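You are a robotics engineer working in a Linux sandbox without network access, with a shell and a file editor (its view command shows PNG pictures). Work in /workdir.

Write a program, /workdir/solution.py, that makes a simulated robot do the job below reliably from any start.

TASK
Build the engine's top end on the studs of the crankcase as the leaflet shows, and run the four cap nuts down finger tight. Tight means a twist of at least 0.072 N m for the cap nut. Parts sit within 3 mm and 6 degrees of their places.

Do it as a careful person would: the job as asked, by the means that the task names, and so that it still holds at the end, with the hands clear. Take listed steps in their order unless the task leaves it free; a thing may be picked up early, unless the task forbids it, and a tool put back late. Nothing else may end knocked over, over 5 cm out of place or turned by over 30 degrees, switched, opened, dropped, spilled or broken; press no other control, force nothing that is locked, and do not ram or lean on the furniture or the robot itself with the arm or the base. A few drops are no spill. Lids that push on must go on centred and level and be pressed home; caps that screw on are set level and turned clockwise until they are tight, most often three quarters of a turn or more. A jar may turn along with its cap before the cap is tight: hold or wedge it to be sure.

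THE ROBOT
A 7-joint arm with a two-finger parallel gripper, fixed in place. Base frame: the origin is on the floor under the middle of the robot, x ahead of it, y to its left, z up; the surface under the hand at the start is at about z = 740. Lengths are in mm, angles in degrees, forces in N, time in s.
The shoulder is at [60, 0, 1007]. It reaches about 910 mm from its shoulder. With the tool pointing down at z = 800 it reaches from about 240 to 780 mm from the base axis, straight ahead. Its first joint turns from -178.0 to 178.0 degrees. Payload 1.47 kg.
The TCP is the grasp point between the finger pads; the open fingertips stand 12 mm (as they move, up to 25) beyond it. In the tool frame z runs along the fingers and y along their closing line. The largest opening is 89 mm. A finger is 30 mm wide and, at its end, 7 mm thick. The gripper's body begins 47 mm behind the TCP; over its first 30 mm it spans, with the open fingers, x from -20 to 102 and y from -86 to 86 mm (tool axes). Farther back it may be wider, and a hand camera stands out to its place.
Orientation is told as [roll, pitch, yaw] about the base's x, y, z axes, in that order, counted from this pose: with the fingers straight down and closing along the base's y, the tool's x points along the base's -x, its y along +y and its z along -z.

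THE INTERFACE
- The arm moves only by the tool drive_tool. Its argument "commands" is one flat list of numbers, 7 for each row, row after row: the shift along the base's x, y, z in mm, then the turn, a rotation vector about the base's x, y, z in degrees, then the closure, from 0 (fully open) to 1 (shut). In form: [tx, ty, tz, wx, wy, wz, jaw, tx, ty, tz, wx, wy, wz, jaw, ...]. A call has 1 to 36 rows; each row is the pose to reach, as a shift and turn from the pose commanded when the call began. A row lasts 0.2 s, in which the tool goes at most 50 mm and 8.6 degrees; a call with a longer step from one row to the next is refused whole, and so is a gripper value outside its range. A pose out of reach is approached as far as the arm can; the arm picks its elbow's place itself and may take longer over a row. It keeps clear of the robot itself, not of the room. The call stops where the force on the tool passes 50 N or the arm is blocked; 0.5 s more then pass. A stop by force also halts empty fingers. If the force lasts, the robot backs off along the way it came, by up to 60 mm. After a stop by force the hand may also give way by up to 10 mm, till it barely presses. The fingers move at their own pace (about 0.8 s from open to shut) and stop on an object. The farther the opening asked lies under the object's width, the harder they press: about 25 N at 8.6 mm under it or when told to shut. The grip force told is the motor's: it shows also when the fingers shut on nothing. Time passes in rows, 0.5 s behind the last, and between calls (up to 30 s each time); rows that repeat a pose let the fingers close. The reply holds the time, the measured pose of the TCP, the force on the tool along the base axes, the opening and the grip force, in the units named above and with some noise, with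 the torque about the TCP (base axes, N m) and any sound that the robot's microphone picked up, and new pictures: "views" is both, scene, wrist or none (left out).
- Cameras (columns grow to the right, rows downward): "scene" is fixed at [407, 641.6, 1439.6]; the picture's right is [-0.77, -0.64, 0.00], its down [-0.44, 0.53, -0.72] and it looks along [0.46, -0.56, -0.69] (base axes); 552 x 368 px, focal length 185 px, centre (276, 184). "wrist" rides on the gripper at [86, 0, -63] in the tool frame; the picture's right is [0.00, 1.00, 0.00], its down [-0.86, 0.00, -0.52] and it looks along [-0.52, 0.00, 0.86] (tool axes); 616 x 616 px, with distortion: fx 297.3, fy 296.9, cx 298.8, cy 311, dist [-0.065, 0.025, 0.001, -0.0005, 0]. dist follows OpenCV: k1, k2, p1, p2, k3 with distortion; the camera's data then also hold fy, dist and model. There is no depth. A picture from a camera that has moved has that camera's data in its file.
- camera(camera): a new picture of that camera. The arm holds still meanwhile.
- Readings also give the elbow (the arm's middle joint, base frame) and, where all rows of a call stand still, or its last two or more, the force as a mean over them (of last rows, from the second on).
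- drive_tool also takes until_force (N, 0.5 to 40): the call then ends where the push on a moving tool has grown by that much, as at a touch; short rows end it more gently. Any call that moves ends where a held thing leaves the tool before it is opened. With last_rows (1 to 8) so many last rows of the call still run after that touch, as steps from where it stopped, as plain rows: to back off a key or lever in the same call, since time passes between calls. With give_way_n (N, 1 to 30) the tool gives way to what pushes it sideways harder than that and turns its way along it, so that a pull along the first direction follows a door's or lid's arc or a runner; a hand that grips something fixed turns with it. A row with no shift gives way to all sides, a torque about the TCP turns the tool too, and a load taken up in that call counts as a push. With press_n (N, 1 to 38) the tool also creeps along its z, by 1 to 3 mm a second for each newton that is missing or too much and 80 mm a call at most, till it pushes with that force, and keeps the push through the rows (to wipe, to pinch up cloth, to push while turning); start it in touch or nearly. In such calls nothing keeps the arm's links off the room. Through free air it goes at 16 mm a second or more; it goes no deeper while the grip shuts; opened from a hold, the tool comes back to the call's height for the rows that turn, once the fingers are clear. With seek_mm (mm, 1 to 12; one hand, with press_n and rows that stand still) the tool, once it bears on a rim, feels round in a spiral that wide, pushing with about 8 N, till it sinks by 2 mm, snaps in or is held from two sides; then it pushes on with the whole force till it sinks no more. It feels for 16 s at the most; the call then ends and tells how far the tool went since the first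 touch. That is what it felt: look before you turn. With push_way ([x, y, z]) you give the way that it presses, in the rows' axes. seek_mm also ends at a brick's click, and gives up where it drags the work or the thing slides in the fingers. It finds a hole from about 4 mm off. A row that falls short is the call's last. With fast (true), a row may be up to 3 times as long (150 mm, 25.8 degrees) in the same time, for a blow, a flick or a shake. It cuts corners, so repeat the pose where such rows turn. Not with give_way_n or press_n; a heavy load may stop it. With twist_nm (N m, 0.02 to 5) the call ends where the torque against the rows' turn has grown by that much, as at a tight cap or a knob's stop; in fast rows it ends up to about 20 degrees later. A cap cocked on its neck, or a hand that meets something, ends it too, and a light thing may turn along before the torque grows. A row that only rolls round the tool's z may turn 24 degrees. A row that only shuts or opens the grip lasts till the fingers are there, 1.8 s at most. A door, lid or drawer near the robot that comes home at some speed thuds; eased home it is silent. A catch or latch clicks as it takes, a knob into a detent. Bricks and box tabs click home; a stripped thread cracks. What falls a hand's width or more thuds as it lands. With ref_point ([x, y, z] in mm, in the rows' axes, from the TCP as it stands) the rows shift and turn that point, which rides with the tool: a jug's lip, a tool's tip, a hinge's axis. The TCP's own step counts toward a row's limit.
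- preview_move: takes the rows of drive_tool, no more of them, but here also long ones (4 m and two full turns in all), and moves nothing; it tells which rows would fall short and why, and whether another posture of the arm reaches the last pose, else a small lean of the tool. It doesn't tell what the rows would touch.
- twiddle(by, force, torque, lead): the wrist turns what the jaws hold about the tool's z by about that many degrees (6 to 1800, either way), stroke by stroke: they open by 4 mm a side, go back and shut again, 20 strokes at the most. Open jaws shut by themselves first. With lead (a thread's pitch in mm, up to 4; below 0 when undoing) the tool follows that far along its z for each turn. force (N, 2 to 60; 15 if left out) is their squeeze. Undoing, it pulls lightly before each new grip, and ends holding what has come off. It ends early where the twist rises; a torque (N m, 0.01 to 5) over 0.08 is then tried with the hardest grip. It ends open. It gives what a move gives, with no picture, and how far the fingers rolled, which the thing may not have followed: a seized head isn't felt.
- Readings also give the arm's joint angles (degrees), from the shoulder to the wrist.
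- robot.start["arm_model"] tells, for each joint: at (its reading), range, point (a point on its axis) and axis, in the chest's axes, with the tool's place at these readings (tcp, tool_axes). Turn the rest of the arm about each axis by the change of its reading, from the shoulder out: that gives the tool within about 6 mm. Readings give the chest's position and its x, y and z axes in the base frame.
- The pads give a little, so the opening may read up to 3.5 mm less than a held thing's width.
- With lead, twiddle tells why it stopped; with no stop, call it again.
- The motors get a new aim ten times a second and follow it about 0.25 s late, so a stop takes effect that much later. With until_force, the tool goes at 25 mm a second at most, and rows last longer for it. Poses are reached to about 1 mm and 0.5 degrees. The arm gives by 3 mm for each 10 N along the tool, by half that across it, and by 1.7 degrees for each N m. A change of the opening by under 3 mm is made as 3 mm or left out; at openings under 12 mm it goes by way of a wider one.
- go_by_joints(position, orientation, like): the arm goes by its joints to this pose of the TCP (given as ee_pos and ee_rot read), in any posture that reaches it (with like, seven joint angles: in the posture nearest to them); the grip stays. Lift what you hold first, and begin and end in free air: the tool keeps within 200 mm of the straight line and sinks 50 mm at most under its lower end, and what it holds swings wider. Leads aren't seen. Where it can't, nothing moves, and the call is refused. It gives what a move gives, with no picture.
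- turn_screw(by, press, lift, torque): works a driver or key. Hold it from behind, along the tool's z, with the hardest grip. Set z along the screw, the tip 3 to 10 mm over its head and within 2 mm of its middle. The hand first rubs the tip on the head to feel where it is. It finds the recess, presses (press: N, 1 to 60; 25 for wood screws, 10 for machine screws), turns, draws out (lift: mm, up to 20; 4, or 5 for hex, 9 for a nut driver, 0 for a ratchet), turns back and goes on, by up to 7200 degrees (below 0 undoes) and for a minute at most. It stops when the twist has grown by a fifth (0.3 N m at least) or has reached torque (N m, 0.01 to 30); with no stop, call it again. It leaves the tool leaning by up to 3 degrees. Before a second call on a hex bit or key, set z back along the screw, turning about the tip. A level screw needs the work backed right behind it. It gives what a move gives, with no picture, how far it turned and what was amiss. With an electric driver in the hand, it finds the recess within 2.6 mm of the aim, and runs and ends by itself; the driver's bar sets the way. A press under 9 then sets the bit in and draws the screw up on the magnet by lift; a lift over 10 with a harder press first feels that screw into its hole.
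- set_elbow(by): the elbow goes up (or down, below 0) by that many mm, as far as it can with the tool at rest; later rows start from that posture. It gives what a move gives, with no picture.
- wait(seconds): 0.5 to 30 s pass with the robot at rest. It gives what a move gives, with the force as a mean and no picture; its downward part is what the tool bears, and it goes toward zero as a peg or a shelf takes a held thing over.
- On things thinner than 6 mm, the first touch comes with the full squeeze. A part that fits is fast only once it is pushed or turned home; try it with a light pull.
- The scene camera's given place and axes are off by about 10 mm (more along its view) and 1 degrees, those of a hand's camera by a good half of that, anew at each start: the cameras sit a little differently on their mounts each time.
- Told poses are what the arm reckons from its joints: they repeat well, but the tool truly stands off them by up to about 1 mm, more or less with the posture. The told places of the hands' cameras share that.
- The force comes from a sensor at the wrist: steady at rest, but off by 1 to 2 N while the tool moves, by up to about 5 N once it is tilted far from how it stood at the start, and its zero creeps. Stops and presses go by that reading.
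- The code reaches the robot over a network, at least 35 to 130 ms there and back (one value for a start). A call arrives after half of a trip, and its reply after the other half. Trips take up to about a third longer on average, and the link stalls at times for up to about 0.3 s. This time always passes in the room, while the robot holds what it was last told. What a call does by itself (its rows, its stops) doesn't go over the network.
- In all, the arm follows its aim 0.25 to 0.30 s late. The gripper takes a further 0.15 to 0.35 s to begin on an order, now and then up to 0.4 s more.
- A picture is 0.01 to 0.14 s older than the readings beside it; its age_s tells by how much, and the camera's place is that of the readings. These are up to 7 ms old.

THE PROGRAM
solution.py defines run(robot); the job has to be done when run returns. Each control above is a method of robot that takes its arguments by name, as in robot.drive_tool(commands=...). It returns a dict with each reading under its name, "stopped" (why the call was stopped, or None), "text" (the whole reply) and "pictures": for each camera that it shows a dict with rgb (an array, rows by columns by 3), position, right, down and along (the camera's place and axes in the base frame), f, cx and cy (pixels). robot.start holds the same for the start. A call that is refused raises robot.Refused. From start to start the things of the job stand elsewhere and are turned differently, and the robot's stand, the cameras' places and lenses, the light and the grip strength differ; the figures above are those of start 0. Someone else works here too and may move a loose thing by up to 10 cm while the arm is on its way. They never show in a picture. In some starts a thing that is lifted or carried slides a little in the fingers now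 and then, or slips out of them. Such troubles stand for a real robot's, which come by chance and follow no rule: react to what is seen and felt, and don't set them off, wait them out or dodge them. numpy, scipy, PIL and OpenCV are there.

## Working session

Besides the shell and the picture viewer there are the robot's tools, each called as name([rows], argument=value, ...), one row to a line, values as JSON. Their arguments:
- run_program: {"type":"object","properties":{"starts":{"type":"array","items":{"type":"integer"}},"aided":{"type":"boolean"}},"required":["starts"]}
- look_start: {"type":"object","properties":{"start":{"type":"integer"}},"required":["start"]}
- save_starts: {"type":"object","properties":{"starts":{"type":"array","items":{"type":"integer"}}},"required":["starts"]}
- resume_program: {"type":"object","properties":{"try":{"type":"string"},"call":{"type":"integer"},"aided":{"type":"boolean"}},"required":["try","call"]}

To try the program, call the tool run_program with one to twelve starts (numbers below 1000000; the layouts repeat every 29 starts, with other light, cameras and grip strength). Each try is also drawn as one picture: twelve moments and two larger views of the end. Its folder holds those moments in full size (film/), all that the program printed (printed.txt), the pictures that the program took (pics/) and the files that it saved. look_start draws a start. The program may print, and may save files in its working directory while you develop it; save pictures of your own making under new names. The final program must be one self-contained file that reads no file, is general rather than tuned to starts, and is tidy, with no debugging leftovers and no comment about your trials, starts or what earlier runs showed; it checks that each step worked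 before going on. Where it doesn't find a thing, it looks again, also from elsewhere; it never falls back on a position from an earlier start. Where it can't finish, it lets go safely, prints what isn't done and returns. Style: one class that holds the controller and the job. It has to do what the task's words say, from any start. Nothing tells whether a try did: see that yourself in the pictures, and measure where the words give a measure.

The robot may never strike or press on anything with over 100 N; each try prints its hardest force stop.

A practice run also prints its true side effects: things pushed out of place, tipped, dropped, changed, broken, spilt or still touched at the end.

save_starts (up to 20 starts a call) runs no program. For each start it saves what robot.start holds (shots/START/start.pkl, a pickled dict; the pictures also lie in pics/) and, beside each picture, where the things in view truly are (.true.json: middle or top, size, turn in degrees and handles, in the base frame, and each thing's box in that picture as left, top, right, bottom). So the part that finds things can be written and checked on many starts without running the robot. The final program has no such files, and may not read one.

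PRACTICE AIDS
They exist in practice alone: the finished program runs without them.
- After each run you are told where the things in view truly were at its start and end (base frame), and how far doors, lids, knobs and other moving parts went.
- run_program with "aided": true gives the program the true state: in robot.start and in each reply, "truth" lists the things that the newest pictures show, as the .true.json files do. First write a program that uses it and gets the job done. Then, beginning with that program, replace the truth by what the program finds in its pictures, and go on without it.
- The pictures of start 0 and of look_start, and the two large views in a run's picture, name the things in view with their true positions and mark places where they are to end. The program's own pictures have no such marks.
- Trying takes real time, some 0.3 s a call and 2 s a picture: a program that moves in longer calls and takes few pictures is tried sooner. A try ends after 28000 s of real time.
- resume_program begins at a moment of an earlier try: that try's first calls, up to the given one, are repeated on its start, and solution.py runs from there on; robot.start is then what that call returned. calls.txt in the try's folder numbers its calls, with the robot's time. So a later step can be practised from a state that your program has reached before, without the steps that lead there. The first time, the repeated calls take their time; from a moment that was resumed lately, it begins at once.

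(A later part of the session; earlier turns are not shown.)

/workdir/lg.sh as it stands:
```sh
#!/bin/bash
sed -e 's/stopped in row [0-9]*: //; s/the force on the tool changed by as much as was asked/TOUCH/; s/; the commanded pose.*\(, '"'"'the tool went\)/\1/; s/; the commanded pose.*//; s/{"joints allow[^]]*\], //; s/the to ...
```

run_program(starts=[1,2,4,5,6,7,8,10,12,14,17,18], aided=true)

```text
start 1: the simulator could not run this start; take another

start 2: the program ran to its end; ended at 23 s after 18 calls; force stops 0; side effects: none; picture: runs/032_start2/film.png
truly, at the start (base frame, mm): new cylinder barrel middle [289.0, 184.0, 778.0], turned 27.0 degrees; new cylinder head middle [427.0, 292.0, 766.0], turned 31.0 degrees; finned cam cover middle [456.0, 451.0, 752.0], turned -33.0 degrees; base gasket middle [-4.0, 555.0, 753.0], turned -41.0 degrees; fire ring gasket middle [70.0, 640.0, 753.0], turned -41.0 degrees; cover gasket middle [143.0, 724.0, 753.0], turned -41.0 degrees; hollow dowel middle [365.0, 614.0, 748.0], turned -75.0 degrees; hollow dowel middle [233.0, 381.0, 748.0], turned -118.0 degrees; hollow dowel middle [321.0, 586.0, 748.0], turned -18.0 degrees; new camshaft middle [354.0, 385.0, 755.0], turned -142.0 degrees; cap nut middle [119.0, 795.0, 748.0], turned -162.0 degrees; cap nut middle [153.0, 542.0, 748.0], turned -63.0 degrees; cap nut middle [-68.0, 600.0, 748.0], turned -170.0 degrees
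truly, at the end (base frame, mm): new cylinder barrel middle [289.0, 184.0, 778.0], turned 27.0 degrees; new cylinder head middle [427.0, 292.0, 766.0], turned 31.0 degrees; finned cam cover middle [456.0, 451.0, 752.0], turned -33.0 degrees; base gasket middle [-4.0, 555.0, 753.0], turned -41.0 degrees; fire ring gasket middle [70.0, 640.0, 753.0], turned -41.0 degrees; cover gasket middle [143.0, 724.0, 753.0], turned -41.0 degrees; hollow dowel middle [365.0, 614.0, 748.0], turned -75.0 degrees; hollow dowel middle [233.0, 381.0, 748.0], turned -118.0 degrees; hollow dowel middle [321.0, 586.0, 748.0], turned -18.0 degrees; new camshaft middle [354.0, 385.0, 755.0], turned -142.0 degrees; cap nut middle [119.0, 795.0, 748.0], turned -162.0 degrees; cap nut middle [153.0, 542.0, 748.0], turned -63.0 degrees; cap nut middle [-68.0, 600.0, 748.0], turned -170.0 degrees; dowel block middle [158.0, 380.0, 749.0], turned -45.0 degrees

start 4: the simulator could not run this start; take another

start 5: the program did not end by itself; ended at 170 s after 66 calls; force stops 0; side effects: none; picture: runs/032_start5/film.png
truly, at the start (base frame, mm): new cylinder barrel middle [328.0, 78.0, 778.0], turned 14.0 degrees; new cylinder head middle [471.0, 151.0, 766.0], turned 1.0 degrees; finned cam cover middle [602.0, 165.0, 752.0], turned 97.0 degrees; base gasket middle [329.0, 654.0, 753.0], turned -93.0 degrees; fire ring gasket middle [441.0, 648.0, 753.0], turned -93.0 degrees; cover gasket middle [553.0, 641.0, 753.0], turned -93.0 degrees; hollow dowel middle [620.0, 399.0, 748.0], turned 46.0 degrees; hollow dowel middle [258.0, 448.0, 748.0], turned -104.0 degrees; hollow dowel middle [580.0, 310.0, 748.0], turned 6.0 degrees; new camshaft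 middle [322.0, 621.0, 760.0], turned -103.0 degrees; cap nut middle [417.0, 692.0, 762.0], turned 151.0 degrees; cap nut middle [338.0, 444.0, 760.0], turned -49.0 degrees; cap nut middle [629.0, 505.0, 748.0], turned -34.0 degrees; cap nut middle [453.0, 549.0, 747.0], turned -6.0 degrees; spark plug box middle [365.0, -25.0, 750.0], turned -6.0 degrees
truly, at the end (base frame, mm): new cylinder barrel middle [328.0, 78.0, 778.0], turned 14.0 degrees; new cylinder head middle [471.0, 151.0, 766.0], turned 1.0 degrees; finned cam cover middle [602.0, 165.0, 752.0], turned 97.0 degrees; base gasket middle [329.0, 654.0, 753.0], turned -93.0 degrees; fire ring gasket middle [441.0, 648.0, 753.0], turned -93.0 degrees; cover gasket middle [553.0, 641.0, 753.0], turned -93.0 degrees; hollow dowel middle [620.0, 399.0, 748.0], turned 46.0 degrees; hollow dowel middle [537.0, 528.0, 748.0], turned -170.0 degrees; hollow dowel middle [258.0, 448.0, 748.0], turned -104.0 degrees; hollow dowel middle [580.0, 310.0, 748.0], turned 6.0 degrees; new camshaft middle [322.0, 621.0, 760.0], turned -103.0 degrees; cap nut middle [417.0, 692.0, 762.0], turned 151.0 degrees; cap nut middle [338.0, 444.0, 760.0], turned -49.0 degrees; cap nut middle [629.0, 505.0, 748.0], turned -34.0 degrees; cap nut middle [453.0, 549.0, 747.0], turned -6.0 degrees; top end leaflet middle [804.0, 232.0, 873.0], turned -88.0 degrees
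truly, parts that move: brown mailer left wall top turns from 90 (shut) to 0 (open) degrees: 0 at the start, 0 to 0 on the way, 0 at the end; brown mailer left inner wall turns from 90 (shut) to 0 (open) degrees: 0 at the start, 0 to 0 on the way, 0 at the end; brown mailer left outer wall turns from 90 (shut) to 0 (open) degrees: -0 at the start, -0 to -0 on the way, -0 at the end; brown mailer left back ear turns from 90 (shut) to 0 (open) degrees: 0 at the start, 0 to 0 on the way, 0 at the end; brown mailer left front ear turns from 90 (shut) to 0 (open) degrees: -0 at the start, -0 to -0 on the way, -0 at the end

start 6: the program ran to its end; ended at 363 s after 131 calls; force stops 0; side effects: none; picture: runs/032_start6/film.png
truly, at the start (base frame, mm): new cylinder barrel middle [361.0, -668.0, 778.0], turned -18.0 degrees; new cylinder head middle [588.0, -496.0, 766.0], turned 111.0 degrees; finned cam cover middle [554.0, -647.0, 752.0], turned 56.0 degrees; base gasket middle [315.0, -102.0, 753.0], turned -92.0 degrees; fire ring gasket middle [427.0, -106.0, 753.0], turned -92.0 degrees; cover gasket middle [539.0, -109.0, 753.0], turned -92.0 degrees; hollow dowel middle [516.0, -219.0, 748.0], turned 50.0 degrees; hollow dowel middle [443.0, -210.0, 748.0], turned 82.0 degrees; hollow dowel middle [622.0, -126.0, 748.0], turned -103.0 degrees; hollow dowel middle [378.0, -580.0, 748.0], turned 1.0 degrees; new camshaft middle [427.0, -461.0, 759.0], turned -115.0 degrees; cap nut middle [600.0, -354.0, 748.0], turned -128.0 degrees; cap nut middle [257.0, -127.0, 746.0], turned 166.0 degrees; cap nut middle [586.0, -210.0, 748.0], turned -47.0 degrees; cap nut middle [640.0, -348.0, 748.0], turned -44.0 degrees
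truly, at the end (base frame, mm): new cylinder barrel middle [361.0, -668.0, 778.0], turned -18.0 degrees; new cylinder head middle [588.0, -496.0, 766.0], turned 111.0 degrees; finned cam cover middle [554.0, -647.0, 752.0], turned 56.0 degrees; base gasket middle [315.0, -102.0, 753.0], turned -92.0 degrees; fire ring gasket middle [427.0, -106.0, 753.0], turned -92.0 degrees; cover gasket middle [539.0, -109.0, 753.0], turned -92.0 degrees; hollow dowel middle [516.0, -219.0, 748.0], turned 50.0 degrees; hollow dowel middle [443.0, -210.0, 748.0], turned 82.0 degrees; hollow dowel middle [622.0, -126.0, 748.0], turned -103.0 degrees; hollow dowel middle [378.0, -580.0, 748.0], turned 1.0 degrees; new camshaft middle [427.0, -461.0, 759.0], turned -115.0 degrees; cap nut middle [600.0, -354.0, 748.0], turned -128.0 degrees; cap nut middle [586.0, -210.0, 748.0], turned -47.0 degrees; cap nut middle [640.0, -348.0, 748.0], turned -44.0 degrees; dowel block middle [330.0, -343.0, 749.0], turned -90.0 degrees; gasket rest middle [427.0, -106.0, 746.0], turned -92.0 degrees
truly, parts that move: brown mailer left inner wall turns from 90 (shut) to 0 (open) degrees: 0 at the start, 0 to 0 on the way, 0 at the end; brown mailer left wall top turns from 90 (shut) to 0 (open) degrees: 0 at the start, 0 to 0 on the way, 0 at the end

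start 7: the program did not end by itself; ended at 96 s after 44 calls; force stops 0; side effects: none; picture: runs/032_start7/film.png
truly, at the start (base frame, mm): new cylinder barrel middle [402.0, -206.0, 778.0], turned 65.0 degrees; new cylinder head middle [581.0, -144.0, 766.0], turned -157.0 degrees; finned cam cover middle [591.0, -7.0, 752.0], turned 93.0 degrees; base gasket middle [323.0, 350.0, 753.0], turned -90.0 degrees; fire ring gasket middle [435.0, 350.0, 753.0], turned -90.0 degrees; cover gasket middle [547.0, 350.0, 753.0], turned -90.0 degrees; hollow dowel middle [403.0, 251.0, 748.0], turned 136.0 degrees; hollow dowel middle [634.0, 334.0, 748.0], turned -144.0 degrees; hollow dowel middle [360.0, 244.0, 748.0], turned -19.0 degrees; hollow dowel middle [606.0, 67.0, 748.0], turned 31.0 degrees; new camshaft middle [396.0, -116.0, 755.0], turned -142.0 degrees; cap nut middle [552.0, 355.0, 748.0], turned 163.0 degrees; cap nut middle [585.0, 218.0, 748.0], turned -33.0 degrees; cap nut middle [404.0, 305.0, 762.0], turned -81.0 degrees; cap nut middle [592.0, 167.0, 748.0], turned 48.0 degrees; dowel block middle [318.0, 68.0, 749.0], turned -87.0 degrees
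truly, at the end (base frame, mm): new cylinder barrel middle [402.0, -206.0, 778.0], turned 65.0 degrees; new cylinder head middle [581.0, -144.0, 766.0], turned -157.0 degrees; finned cam cover middle [591.0, -7.0, 752.0], turned 93.0 degrees; base gasket middle [323.0, 350.0, 753.0], turned -90.0 degrees; fire ring gasket middle [435.0, 350.0, 753.0], turned -90.0 degrees; cover gasket middle [547.0, 350.0, 753.0], turned -90.0 degrees; hollow dowel middle [403.0, 251.0, 748.0], turned 136.0 degrees; hollow dowel middle [634.0, 334.0, 748.0], turned -144.0 degrees; hollow dowel middle [360.0, 244.0, 748.0], turned -19.0 degrees; hollow dowel middle [606.0, 67.0, 748.0], turned 31.0 degrees; new camshaft middle [396.0, -116.0, 755.0], turned -142.0 degrees; cap nut middle [552.0, 355.0, 748.0], turned 163.0 degrees; cap nut middle [585.0, 218.0, 748.0], turned -33.0 degrees; cap nut middle [404.0, 305.0, 762.0], turned -81.0 degrees; cap nut middle [592.0, 167.0, 748.0], turned 48.0 degrees; dowel block middle [318.0, 68.0, 749.0], turned -87.0 degrees

start 8: the program ran to its end; ended at 359 s after 123 calls; force stops 0; side effects: none; picture: runs/032_start8/film.png
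truly, at the start (base frame, mm): new cylinder barrel middle [403.0, -239.0, 778.0], turned 5.0 degrees; new cylinder head middle [519.0, -117.0, 766.0], turned -171.0 degrees; finned cam cover middle [623.0, -265.0, 752.0], turned 82.0 degrees; base gasket middle [377.0, 306.0, 753.0], turned -89.0 degrees; fire ring gasket middle [489.0, 309.0, 753.0], turned -89.0 degrees; cover gasket middle [601.0, 311.0, 753.0], turned -89.0 degrees; hollow dowel middle [685.0, 93.0, 748.0], turned 121.0 degrees; hollow dowel middle [657.0, -82.0, 748.0], turned -104.0 degrees; hollow dowel middle [692.0, -48.0, 748.0], turned -45.0 degrees; hollow dowel middle [509.0, 193.0, 748.0], turned -124.0 degrees; new camshaft middle [333.0, 93.0, 761.0], turned 38.0 degrees; cap nut middle [436.0, -59.0, 746.0], turned -177.0 degrees; cap nut middle [650.0, 239.0, 746.0], turned -74.0 degrees; cap nut middle [487.0, 356.0, 762.0], turned 104.0 degrees
truly, at the end (base frame, mm): new cylinder barrel middle [403.0, -239.0, 778.0], turned 5.0 degrees; new cylinder head middle [519.0, -117.0, 766.0], turned -171.0 degrees; finned cam cover middle [623.0, -265.0, 752.0], turned 82.0 degrees; base gasket middle [377.0, 306.0, 753.0], turned -89.0 degrees; fire ring gasket middle [489.0, 309.0, 753.0], turned -89.0 degrees; cover gasket middle [601.0, 311.0, 753.0], turned -89.0 degrees; hollow dowel middle [685.0, 93.0, 748.0], turned 121.0 degrees; hollow dowel middle [657.0, -82.0, 748.0], turned -104.0 degrees; hollow dowel middle [692.0, -48.0, 748.0], turned -45.0 degrees; hollow dowel middle [509.0, 193.0, 748.0], turned -124.0 degrees; new camshaft middle [333.0, 93.0, 761.0], turned 38.0 degrees; cap nut middle [436.0, -59.0, 746.0], turned -177.0 degrees; cap nut middle [650.0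, 239.0, 746.0], turned -74.0 degrees; cap nut middle [487.0, 356.0, 762.0], turned 104.0 degrees; cap nut middle [573.0, 179.0, 748.0], turned -168.0 degrees; dowel block middle [378.0, 32.0, 749.0], turned -96.0 degrees
truly, parts that move: brown mailer left inner wall turns from 90 (shut) to 0 (open) degrees: 0 at the start, 0 to 0 on the way, 0 at the end

start 10: the program did not end by itself; ended at 328 s after 100 calls; force stops 0; side effects: none; picture: runs/032_start10/film.png
truly, at the start (base frame, mm): new cylinder barrel middle [502.0, 76.0, 778.0], turned 162.0 degrees; new cylinder head middle [639.0, 150.0, 766.0], turned 144.0 degrees; finned cam cover middle [627.0, 332.0, 752.0], turned -61.0 degrees; base gasket middle [114.0, 417.0, 753.0], turned -49.0 degrees; fire ring gasket middle [198.0, 491.0, 753.0], turned -49.0 degrees; cover gasket middle [282.0, 565.0, 753.0], turned -49.0 degrees; hollow dowel middle [425.0, 564.0, 748.0], turned -113.0 degrees; hollow dowel middle [377.0, 618.0, 748.0], turned 44.0 degrees; hollow dowel middle [519.0, 203.0, 748.0], turned -73.0 degrees; new camshaft middle [158.0, 269.0, 755.0], turned 126.0 degrees; cap nut middle [265.0, 542.0, 762.0], turned -165.0 degrees; cap nut middle [181.0, 396.0, 752.0], turned -99.0 degrees; cap nut middle [140.0, 472.0, 748.0], turned 34.0 degrees; cap nut middle [365.0, 259.0, 748.0], turned 72.0 degrees; gasket rest middle [198.0, 491.0, 746.0], turned -49.0 degrees
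truly, at the end (base frame, mm): new cylinder barrel middle [502.0, 76.0, 778.0], turned 162.0 degrees; new cylinder head middle [639.0, 150.0, 766.0], turned 144.0 degrees; finned cam cover middle [627.0, 332.0, 752.0], turned -61.0 degrees; base gasket middle [114.0, 417.0, 753.0], turned -49.0 degrees; fire ring gasket middle [198.0, 491.0, 753.0], turned -49.0 degrees; cover gasket middle [282.0, 565.0, 753.0], turned -49.0 degrees; hollow dowel middle [377.0, 618.0, 748.0], turned 44.0 degrees; hollow dowel middle [519.0, 203.0, 748.0], turned -73.0 degrees; hollow dowel middle [537.0, 373.0, 748.0], turned 175.0 degrees; new camshaft middle [158.0, 269.0, 755.0], turned 126.0 degrees; cap nut middle [181.0, 396.0, 752.0], turned -99.0 degrees; cap nut middle [140.0, 472.0, 748.0], turned 34.0 degrees; cap nut middle [365.0, 259.0, 748.0], turned 72.0 degrees; dowel block middle [278.0, 230.0, 749.0], turned -47.0 degrees; spark plug box middle [629.0, -42.0, 750.0], turned 39.0 degrees
truly, parts that move: brown mailer left inner wall turns from 90 (shut) to 0 (open) degrees: 0 at the start, 0 to 0 on the way, 0 at the end; brown mailer left lid wing turns from 90 (shut) to 0 (open) degrees: 0 at the start, 0 to 0 on the way, 0 at the end; brown mailer left wall top turns from 90 (shut) to 0 (open) degrees: 0 at the start, 0 to 0 on the way, 0 at the end

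start 12: the program ran to its end; ended at 364 s after 134 calls; force stops 0; side effects: none; picture: runs/032_start12/film.png
truly, at the start (base frame, mm): new cylinder barrel middle [734.0, -267.0, 778.0], turned 53.0 degrees; new cylinder head middle [796.0, -115.0, 766.0], turned 94.0 degrees; finned cam cover middle [855.0, 58.0, 752.0], turned 132.0 degrees; base gasket middle [362.0, 146.0, 753.0], turned -44.0 degrees; fire ring gasket middle [441.0, 226.0, 753.0], turned -44.0 degrees; cover gasket middle [519.0, 306.0, 753.0], turned -44.0 degrees; hollow dowel middle [617.0, -54.0, 748.0], turned -128.0 degrees; hollow dowel middle [294.0, 89.0, 748.0], turned 140.0 degrees; hollow dowel middle [492.0, 128.0, 748.0], turned 102.0 degrees; new camshaft middle [645.0, -177.0, 755.0], turned -47.0 degrees; cap nut middle [494.0, 318.0, 746.0], turned -163.0 degrees; cap nut middle [679.0, 165.0, 748.0], turned 63.0 degrees; cap nut middle [559.0, -179.0, 748.0], turned -27.0 degrees; cap nut middle [614.0, -112.0, 760.0], turned -107.0 degrees; gasket rest middle [441.0, 225.0, 746.0], turned -44.0 degrees
truly, at the end (base frame, mm): new cylinder barrel middle [734.0, -267.0, 778.0], turned 53.0 degrees; new cylinder head middle [796.0, -115.0, 766.0], turned 94.0 degrees; finned cam cover middle [855.0, 58.0, 752.0], turned 132.0 degrees; base gasket middle [362.0, 146.0, 753.0], turned -44.0 degrees; fire ring gasket middle [441.0, 226.0, 753.0], turned -44.0 degrees; cover gasket middle [519.0, 306.0, 753.0], turned -44.0 degrees; hollow dowel middle [617.0, -54.0, 748.0], turned -128.0 degrees; hollow dowel middle [721.0, 121.0, 748.0], turned 101.0 degrees; hollow dowel middle [492.0, 128.0, 748.0], turned 102.0 degrees; new camshaft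 middle [645.0, -177.0, 755.0], turned -47.0 degrees; cap nut middle [494.0, 318.0, 746.0], turned -163.0 degrees; cap nut middle [679.0, 165.0, 748.0], turned 63.0 degrees; cap nut middle [559.0, -179.0, 748.0], turned -27.0 degrees; cap nut middle [614.0, -112.0, 760.0], turned -107.0 degrees; dowel block middle [511.0, -45.0, 749.0], turned -45.0 degrees; gasket rest middle [441.0, 225.0, 746.0], turned -44.0 degrees
truly, parts that move: brown mailer left inner wall turns from 90 (shut) to 0 (open) degrees: 0 at the start, 0 to 0 on the way, 0 at the end; brown mailer left wall top turns from 90 (shut) to 0 (open) degrees: 0 at the start, 0 to 0 on the way, 0 at the end

start 14: the program ran to its end; ended at 357 s after 128 calls; force stops 0; side effects: none; picture: runs/032_start14/film.png
truly, at the start (base frame, mm): new cylinder barrel middle [347.0, 169.0, 778.0], turned 9.0 degrees; new cylinder head middle [582.0, 134.0, 766.0], turned 20.0 degrees; finned cam cover middle [659.0, 296.0, 752.0], turned -79.0 degrees; base gasket middle [335.0, 655.0, 753.0], turned -90.0 degrees; fire ring gasket middle [447.0, 654.0, 753.0], turned -90.0 degrees; cover gasket middle [559.0, 653.0, 753.0], turned -90.0 degrees; hollow dowel middle [443.0, 552.0, 748.0], turned 56.0 degrees; hollow dowel middle [512.0, 237.0, 748.0], turned -42.0 degrees; hollow dowel middle [394.0, 267.0, 748.0], turned 75.0 degrees; new camshaft middle [307.0, 318.0, 767.0], turned -98.0 degrees; cap nut middle [360.0, 249.0, 746.0], turned -87.0 degrees; cap nut middle [431.0, 284.0, 748.0], turned -90.0 degrees; cap nut middle [295.0, 591.0, 748.0], turned -163.0 degrees; dowel block middle [330.0, 407.0, 749.0], turned -90.0 degrees
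truly, at the end (base frame, mm): new cylinder barrel middle [347.0, 169.0, 778.0], turned 9.0 degrees; new cylinder head middle [582.0, 134.0, 766.0], turned 20.0 degrees; finned cam cover middle [659.0, 296.0, 752.0], turned -79.0 degrees; base gasket middle [335.0, 655.0, 753.0], turned -90.0 degrees; fire ring gasket middle [447.0, 654.0, 753.0], turned -90.0 degrees; cover gasket middle [559.0, 653.0, 753.0], turned -90.0 degrees; hollow dowel middle [443.0, 552.0, 748.0], turned 56.0 degrees; hollow dowel middle [512.0, 237.0, 748.0], turned -42.0 degrees; hollow dowel middle [394.0, 267.0, 748.0], turned 75.0 degrees; new camshaft middle [307.0, 318.0, 767.0], turned -98.0 degrees; cap nut middle [557.0, 668.0, 746.0], turned -164.0 degrees; cap nut middle [360.0, 249.0, 746.0], turned -87.0 degrees; cap nut middle [431.0, 284.0, 748.0], turned -90.0 degrees; cap nut middle [295.0, 591.0, 748.0], turned -163.0 degrees; dowel block middle [330.0, 407.0, 749.0], turned -90.0 degrees; gasket rest middle [447.0, 653.0, 746.0], turned -90.0 degrees
truly, parts that move: brown mailer left inner wall turns from 90 (shut) to 0 (open) degrees: 0 at the start, 0 to 0 on the way, 0 at the end

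start 17: the program did not end by itself; ended at 164 s after 62 calls; force stops 0; side effects: none; picture: runs/032_start17/film.png
truly, at the start (base frame, mm): new cylinder barrel middle [709.0, -127.0, 778.0], turned -38.0 degrees; new cylinder head middle [815.0, -43.0, 766.0], turned 118.0 degrees; finned cam cover middle [878.0, 125.0, 752.0], turned 148.0 degrees; base gasket middle [343.0, 291.0, 753.0], turned -46.0 degrees; fire ring gasket middle [424.0, 368.0, 753.0], turned -46.0 degrees; cover gasket middle [505.0, 445.0, 753.0], turned -46.0 degrees; hollow dowel middle [632.0, -43.0, 748.0], turned 34.0 degrees; hollow dowel middle [473.0, 282.0, 748.0], turned -125.0 degrees; hollow dowel middle [690.0, 100.0, 748.0], turned -126.0 degrees; new camshaft middle [484.0, 30.0, 755.0], turned 135.0 degrees; cap nut middle [601.0, -41.0, 747.0], turned -126.0 degrees; cap nut middle [347.0, 247.0, 762.0], turned -166.0 degrees; cap nut middle [621.0, 376.0, 748.0], turned -179.0 degrees; cap nut middle [481.0, 419.0, 762.0], turned -170.0 degrees; gasket rest middle [424.0, 367.0, 746.0], turned -46.0 degrees; dowel block middle [511.0, 97.0, 749.0], turned -45.0 degrees
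truly, at the end (base frame, mm): new cylinder barrel middle [709.0, -127.0, 778.0], turned -38.0 degrees; new cylinder head middle [815.0, -43.0, 766.0], turned 118.0 degrees; finned cam cover middle [878.0, 125.0, 752.0], turned 148.0 degrees; base gasket middle [343.0, 291.0, 753.0], turned -46.0 degrees; fire ring gasket middle [424.0, 368.0, 753.0], turned -46.0 degrees; cover gasket middle [505.0, 445.0, 753.0], turned -46.0 degrees; hollow dowel middle [632.0, -43.0, 748.0], turned 34.0 degrees; hollow dowel middle [473.0, 282.0, 748.0], turned -125.0 degrees; hollow dowel middle [723.0, 247.0, 748.0], turned 26.0 degrees; hollow dowel middle [690.0, 100.0, 748.0], turned -126.0 degrees; new camshaft middle [484.0, 30.0, 755.0], turned 135.0 degrees; cap nut middle [601.0, -41.0, 747.0], turned -126.0 degrees; cap nut middle [621.0, 376.0, 748.0], turned -179.0 degrees; cap nut middle [481.0, 419.0, 762.0], turned -170.0 degrees; top end leaflet middle [1013.0, 293.0, 873.0], turned -45.0 degrees; gasket rest middle [424.0, 367.0, 746.0], turned -46.0 degrees

start 18: the program ran to its end; ended at 394 s after 125 calls; force stops 0; side effects: none; picture: runs/032_start18/film.png
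truly, at the start (base frame, mm): new cylinder barrel middle [771.0, -242.0, 778.0], turned -47.0 degrees; new cylinder head middle [840.0, -68.0, 766.0], turned -2.0 degrees; finned cam cover middle [767.0, 188.0, 752.0], turned -27.0 degrees; base gasket middle [360.0, 151.0, 753.0], turned -46.0 degrees; fire ring gasket middle [440.0, 229.0, 753.0], turned -46.0 degrees; cover gasket middle [521.0, 307.0, 753.0], turned -46.0 degrees; hollow dowel middle [555.0, -103.0, 748.0], turned -179.0 degrees; hollow dowel middle [506.0, -43.0, 748.0], turned -100.0 degrees; hollow dowel middle [720.0, -172.0, 748.0], turned -128.0 degrees; new camshaft middle [654.0, -37.0, 755.0], turned -48.0 degrees; cap nut middle [545.0, 197.0, 748.0], turned 130.0 degrees; cap nut middle [437.0, 162.0, 748.0], turned -77.0 degrees; cap nut middle [418.0, 274.0, 762.0], turned 168.0 degrees; cap nut middle [665.0, -155.0, 748.0], turned -118.0 degrees
truly, at the end (base frame, mm): new cylinder barrel middle [771.0, -242.0, 778.0], turned -47.0 degrees; new cylinder head middle [840.0, -68.0, 766.0], turned -2.0 degrees; finned cam cover middle [767.0, 188.0, 752.0], turned -27.0 degrees; base gasket middle [360.0, 151.0, 753.0], turned -46.0 degrees; fire ring gasket middle [440.0, 229.0, 753.0], turned -46.0 degrees; cover gasket middle [521.0, 307.0, 753.0], turned -46.0 degrees; hollow dowel middle [555.0, -103.0, 748.0], turned -179.0 degrees; hollow dowel middle [506.0, -43.0, 748.0], turned -100.0 degrees; hollow dowel middle [639.0, 177.0, 756.0], turned -122.0 degrees; hollow dowel middle [720.0, -172.0, 748.0], turned -128.0 degrees; new camshaft middle [654.0, -37.0, 755.0], turned -48.0 degrees; cap nut middle [545.0, 197.0, 748.0], turned 130.0 degrees; cap nut middle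 [437.0, 162.0, 748.0], turned -77.0 degrees; cap nut middle [418.0, 274.0, 762.0], turned 168.0 degrees; cap nut middle [665.0, -155.0, 748.0], turned -118.0 degrees; dowel block middle [546.0, -9.0, 749.0], turned -45.0 degrees
truly, parts that move: brown mailer left inner wall turns from 90 (shut) to 0 (open) degrees: 0 at the start, 0 to 0 on the way, 0 at the end; brown mailer left wall top turns from 90 (shut) to 0 (open) degrees: 0 at the start, 0 to 0 on the way, 0 at the end
```

```bash
cd /workdir; ls runs | grep 032; for d in runs/032_*; do echo "=== $d"; ls $d | tr '\n' ' '; echo; cat $d/printed.txt | tail -5 | cut -c1-200; ./lg.sh $d/log.txt | tail -12; done; free -m; nproc
```

```text
032_start1
032_start10
032_start12
032_start14
032_start17
032_start18
032_start2
032_start4
032_start5
032_start6
032_start7
032_start8
=== runs/032_start1
ground.pk log.txt meta.pk moves.txt pics printed.txt solution.py 
  90 cal 2828
  90 stock bk0.99 rk0.76 bl0.98 hd0.95 cr0.97 bt0.90 ft0.92 ct0.95 ct0.57 ct0.88 ct0.75 ct0.78 ct0.69 dl0.68 dl0.68 dl0.67 dl0.59
  90 engine [ 530.  -149.8  840. ] -89.87
 121   swing [ -25.    0.    8.  101.    1.   80. -133.] [-62. -30.   0. 124.  14.  67. -39.]
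 124   swing [-61. -30.  -0. 124.  14.  68. -39.] [-27. -30.   0. 124.  14.  67. -39.]
 128   swing [-27. -30.   0. 124.  15.  68. -39.] [  8. -30.   0. 124.  14.  67. -39.]
 160   swing [-12. -26.  15. 134. -15.  67.  83.] [  6. -25.  -0. 134. -22.  69.  89.]
 168   swing [ 25. -28. -54. 126.  -3.  63. -67.] [-38. -15.   0. 125.  23.  67. -88.]
=== runs/032_start10
calls.txt film film.png ground.pk log.txt meta.pk moves.txt pics printed.txt solution.py 
  98   swing [ 34. -30.   0. 125.  15.  67. -40.] [ 70. -30.   0. 125.  15.  67. -40.]
 142   swing [ 85. -32. -49. 130.  -4.  64. -66.] [ 26. -19.   0. 130.  23.  68. -89.]
 227 cal 17136
 227 stock bk0.98 rk0.72 bl0.65 hd0.87 cr0.85 bt0.85 ft0.81 ct0.90 ct0.57 ct0.84 ct0.85 ct0.80 ct0.76 dl0.62 dl0.62 dl0.54 dl0.47
 227 engine [409.7 339.9 840. ] -44.84
 258   swing [  20.    1.   26.  101.    0.   79. -133.] [ -0. -30.   0. 125.  15.  67. -40.]
 262   swing [ -1. -30.   1. 124.  15.  67. -40.] [ 35. -30.   0. 125.  15.  67. -40.]
 267   swing [ 34. -30.   0. 125.  15.  67. -40.] [ 70. -30.   0. 125.  15.  67. -40.]
 282   swing [ 45. -27.  37. 111.  -4.  82.  67.] [ 95. -19.  -0. 110. -21.  86.  82.]
 302   swing [ 97.  19. -44.  93.  -8.  67.  76.] [ 60.  14.  -0.  93. -22.  69.  84.]
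 312   swing [ 65. -35. -15. 141.  13.  69. -82.] [ 45. -33.   0. 140.  22.  72. -90.]
 323   swing [ -7. -46.  37. 142.   7.  68.  62.] [ 41. -35.  -0. 142. -22.  72.  90.]
=== runs/032_start12
calls.txt film film.png ground.pk log.txt meta.pk moves.txt pics printed.txt solution.py 
 263   swing [ -2. -29.  -0. 125.  14.  66. -39.] [ 32. -29.   0. 125.  15.  66. -40.]
 274   swing [ -4. -48.  24. 126.  -0.  88.  60.] [ 40. -40.   0. 125. -21.  93.  85.]
 293   swing [ 76.  34. -70.  90.  14.  68.  61.] [ 24.  17.  -0.  90. -22.  69.  83.]
 301   swing [  9. -23. -17. 133.  16.  64. -83.] [-11. -21.   0. 132.  23.  67. -89.]
 318   swing [-19.  52.  44.  44. -14.  84. -66.] [ -1.  47.   0.  44.  21.  84. -77.]
 327   swing [ 35.  42. -44.  72.  -4.  47.  53.] [  7.  35.  -0.  70. -40.  53.  70.]
 338   swing [-45.  41.  30.  59.   0.  77. -70.] [-28.  39.   0.  57.  21.  80. -79.]
 364 cal 42852
 364 stock bk0.98 rk0.80 bl0.99 hd0.99 cr0.98 bt0.92 ft0.89 ct0.96 ct0.52 ct0.88 ct0.86 ct0.84 ct0.73 dl0.83 dl0.79 dl0.72 dl0.68
 364 engine [622.4  57.2 840. ] -45.02
Stopped: the part does not come to sit. Not fitted: dowel, dowel, base gasket, barrel, dowel, dowel, fire ring gasket, head, camshaft, cover gasket, c
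real 1435 cpu 213
=== runs/032_start14
calls.txt film film.png ground.pk log.txt meta.pk moves.txt pics printed.txt solution.py 
 260   swing [ 36. -28.   0. 121.  14.  68. -38.] [ 71. -29.   0. 122.  14.  68. -37.]
 277   swing [ 23.  44.  31.  59.  12.  54. -55.] [ 40.  41.   0.  58.  37.  59. -66.]
 289   swing [ 64.  41. -31.  58.   7.  68.  38.] [ 47.  38.  -0.  57. -15.  69.  47.]
 304   swing [ 18. -24.  36. 128.  -6.  65.  73.] [ 61. -19.  -0. 128. -22.  69.  87.]
 327   swing [ 77. -63. -40. 144. -20.  76. -46.] [ 16. -43.   0. 144.  22.  77. -88.]
 339   swing [ 17.  20.  31.  78. -11.  86. 139.] [ 41.  17.  -0.  79.  -1.  85. 133.]
 350   swing [ 28.  28.  26.  65. -11.  88. -36.] [ 45.  26.   0.  66.   1.  87. -43.]
 357 cal 47961
 357 stock bk0.96 rk0.82 bl0.83 hd0.98 cr0.93 bt0.90 ft0.88 ct0.93 ct0.61 ct0.88 ct0.85 ct0.83 ct0.78 dl0.72 dl0.66 dl0.66 dl0.65
 357 engine [479.9 400.  840. ] -90.05
Stopped: the part does not come to sit. Not fitted: dowel, dowel, base gasket, barrel, dowel, dowel, fire ring gasket, head, camshaft, cover gasket, c
real 1464 cpu 223
=== runs/032_start17
calls.txt film film.png ground.pk log.txt meta.pk moves.txt pics printed.txt solution.py 
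  85 cal 2971
  85 stock bk0.99 rk0.78 bl0.63 hd0.94 cr0.93 bt0.81 ft0.83 ct0.89 ct0.63 ct0.87 ct0.89 ct0.85 ct0.81 dl0.72 dl0.71 dl0.66 dl0.58
  85 engine [622.  197.3 840. ] -44.98
 116   swing [   8.   23.   17.   72.   -6.   87. -130.] [-23. -30.   0. 124.  14.  67. -38.]
 120   swing [-23. -30.  -1. 124.  14.  68. -38.] [ 12. -30.   0. 124.  14.  67. -38.]
 122   swing [ 12. -30.   0. 124.  14.  68. -38.] [ 47. -30.   0. 124.  14.  67. -38.]
=== runs/032_start18
calls.txt film film.png ground.pk log.txt meta.pk moves.txt pics printed.txt solution.py 
 234 engine [657.6  91.9 840. ] -45.07
 264   swing [  11.   25.   -0.   67.    1.   89. -133.] [-35. -28.   0. 121.  14.  69. -39.]
 269   swing [-34. -28.  -1. 121.  14.  69. -38.] [  0. -28.   0. 121.  14.  69. -39.]
 272   swing [  1. -28.  -0. 121.  14.  69. -39.] [ 35. -28.   0. 121.  14.  69. -39.]
 287   swing [  0. -36.  25. 117.  -5.  88.  65.] [ 40. -31.   0. 116. -21.  92.  82.]
 309   swing [ 62.  38. -58.  72.  13.  75.  62.] [ 25.  27.  -0.  72. -21.  77.  80.]
 391   swing [ -16.   29.   41.   67.  -18.   91. -123.] [  11.   24.    0.   67.    1.   89. -133.]
 394 cal 41778
 394 stock bk0.99 rk0.78 bl0.97 hd0.97 cr0.96 bt0.89 ft0.85 ct0.95 ct0.69 ct0.89 ct0.88 ct0.83 ct0.79 dl0.72 dl0.64 dl0.63 dl0.69
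 394 engine [657.6  91.9 840. ] -44.91
Stopped: the part does not come to sit. Not fitted: dowel, dowel, base gasket, barrel, dowel, dowel, fire ring gasket, head, camshaft, cover gasket, c
real 1393 cpu 212
=== runs/032_start2
calls.txt film film.png log.txt meta.pk moves.txt pics printed.txt solution.py 
a move was refused: it found no way there; nothing moved; trying again
a move was refused: it found no way there; nothing moved; trying again
a move was refused: it found no way there; nothing moved; trying again
Stopped: a move was refused: it found no way there; nothing moved. Not fitted: dowel, dowel, base gasket, barrel, dowel, dowel, fire ring gasket, head
real 33 cpu 1
=== runs/032_start4
ground.pk log.txt meta.pk moves.txt pics printed.txt solution.py 
  90 cal 4826
  90 stock bk0.96 rk0.69 bl0.56 hd0.88 cr0.89 bt0.85 ft0.79 ct0.89 ct0.55 ct0.84 ct0.81 ct0.76 ct0.70 dl0.66 dl0.64 dl0.66 dl0.64
  90 engine [531.   50.1 840. ] -89.98
 121   swing [ -22.   -5.   28.  106.    3.   79. -135.] [-37. -31.   0. 126.  14.  67. -38.]
 124   swing [-35. -31.  -1. 125.  14.  67. -38.] [ -2. -31.   0. 126.  14.  67. -38.]
 128   swing [ -1. -31.  -1. 126.  14.  67. -38.] [ 33. -31.   0. 126.  14.  67. -38.]
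 142   swing [ 46.  45. -26.  52.   5.  70.  40.] [ 33.  43.  -0.  51. -16.  71.  48.]
 150   swing [ -9.  34.  27.  68.   6.  74. -73.] [  8.  32.   0.  67.  21.  77. -81.]
 167   swing [ 46. -39. -46. 135.  -8.  65. -62.] [-11. -25.   0. 135.  23.  69. -89.]
 185   swing [-43.  36.  34.  68.   1.  74. -71.] [-22.  32.   0.  67.  21.  77. -81.]
 220 cal 23708
=== runs/032_start5
calls.txt film film.png ground.pk log.txt meta.pk moves.txt pics printed.txt solution.py 
  87 cal 3190
  87 stock bk0.99 rk0.77 bl0.93 hd0.97 cr0.96 bt0.87 ft0.85 ct0.95 ct0.67 ct0.88 ct0.87 ct0.86 ct0.84 dl0.78 dl0.74 dl0.69 dl0.69
  87 engine [479.6 400.5 840. ] -90.05
 118   swing [  24.   20.   28.   78.   -8.   85. -128.] [  0. -30.   0. 124.  14.  67. -38.]
 125   swing [  1. -30.  -0. 124.  14.  68. -38.] [ 35. -30.   0. 124.  14.  67. -38.]
 128   swing [ 35. -31.   0. 125.  14.  67. -38.] [ 70. -30.   0. 124.  14.  67. -38.]
 142   swing [ 74.  50. -37.  61.  27.  36.   2.] [ 53.  45.  -0.  62. -15.  33.  22.]
 148   swing [  1.  34.  39.  84.  17.  42. -62.] [ 29.  29.   0.  83.  43.  50. -76.]
 156   swing [ 83.  24. -23.  81. -12.  71.  77.] [ 65.  23.  -0.  80. -22.  73.  82.]
=== runs/032_start6
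calls.txt film film.png ground.pk log.txt meta.pk moves.txt pics printed.txt solution.py 
 263   swing [-46. -30.  -2. 123.  13.  68. -37.] [-13. -29.   0. 123.  14.  68. -38.]
 274   swing [-22. -43.  10. 124. -14.  93.  76.] [ -4. -42.   0. 123. -21.  97.  85.]
 293   swing [ 37.  36. -78.  91.  18.  70.  58.] [-21.  14.  -0.  91. -22.  71.  83.]
 302   swing [-30. -29. -23. 135.  10.  66. -77.] [-58. -26.   0. 134.  22.  70. -88.]
 319   swing [-71.  45.  48.  57. -12.  80. -64.] [-47.  38.   0.  56.  21.  81. -78.]
 327   swing [ -9.  38. -43.  76.  -9.  47.  56.] [-38.  32.  -0.  74. -40.  54.  71.]
 336   swing [-91.  36.  28.  63.   4.  77. -72.] [-74.  34.   0.  62.  21.  79. -79.]
 362 cal 49396
 362 stock bk0.98 rk0.79 bl0.89 hd0.98 cr0.94 bt0.91 ft0.86 ct0.95 ct0.62 ct0.87 ct0.87 ct0.85 ct0.78 dl0.71 dl0.66 dl0.62 dl0.62
 362 engine [ 479.8 -349.4  840. ] -90.0
Stopped: the part does not come to sit. Not fitted: dowel, dowel, base gasket, barrel, dowel, dowel, fire ring gasket, head, camshaft, cover gasket, c
real 1464 cpu 237
=== runs/032_start7
calls.txt film film.png log.txt meta.pk moves.txt pics printed.txt solution.py 
  96 cal 3359
=== runs/032_start8
calls.txt film film.png ground.pk log.txt meta.pk moves.txt pics printed.txt solution.py 
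 268   swing [ 13. -17.  36. 103. -10.  84.  72.] [ 56. -13.  -0. 103. -21.  87.  81.]
 287   swing [ 58.  18. -45.  92.  -8.  68.  74.] [ 20.  14.  -0.  91. -22.  71.  84.]
 297   swing [ 30. -36. -14. 141.  13.  70. -80.] [ 12. -35.   0. 140.  22.  73. -89.]
 306   swing [-19. -43.  19. 144.  -8.  72.  75.] [  7. -40.  -0. 143. -22.  76.  89.]
 323   swing [ 36.  35. -69.  86.  14.  70.  60.] [-14.  19.  -0.  85. -22.  72.  83.]
 331   swing [-22. -30. -19. 136.  12.  67. -79.] [-46. -27.   0. 135.  22.  70. -88.]
 342   swing [-56.  -8.  56. 106.   6.  80. 128.] [  4.  -4.  -0. 105.  -1.  80. 133.]
 359 cal 49481
 359 stock bk0.96 rk0.73 bl0.96 hd0.99 cr0.95 bt0.89 ft0.87 ct0.94 ct0.66 ct0.88 ct0.87 ct0.87 ct0.77 dl0.74 dl0.68 dl0.69 dl0.67
 359 engine [530.   49.5 840. ] -90.27
Stopped: the part does not come to sit. Not fitted: dowel, dowel, base gasket, barrel, dowel, dowel, fire ring gasket, head, camshaft, cover gasket, c
real 1387 cpu 194
               total        used        free      shared  buff/cache   available
Mem:            3984         365        3465          13         374        3619
Swap:              0           0           0
2
```

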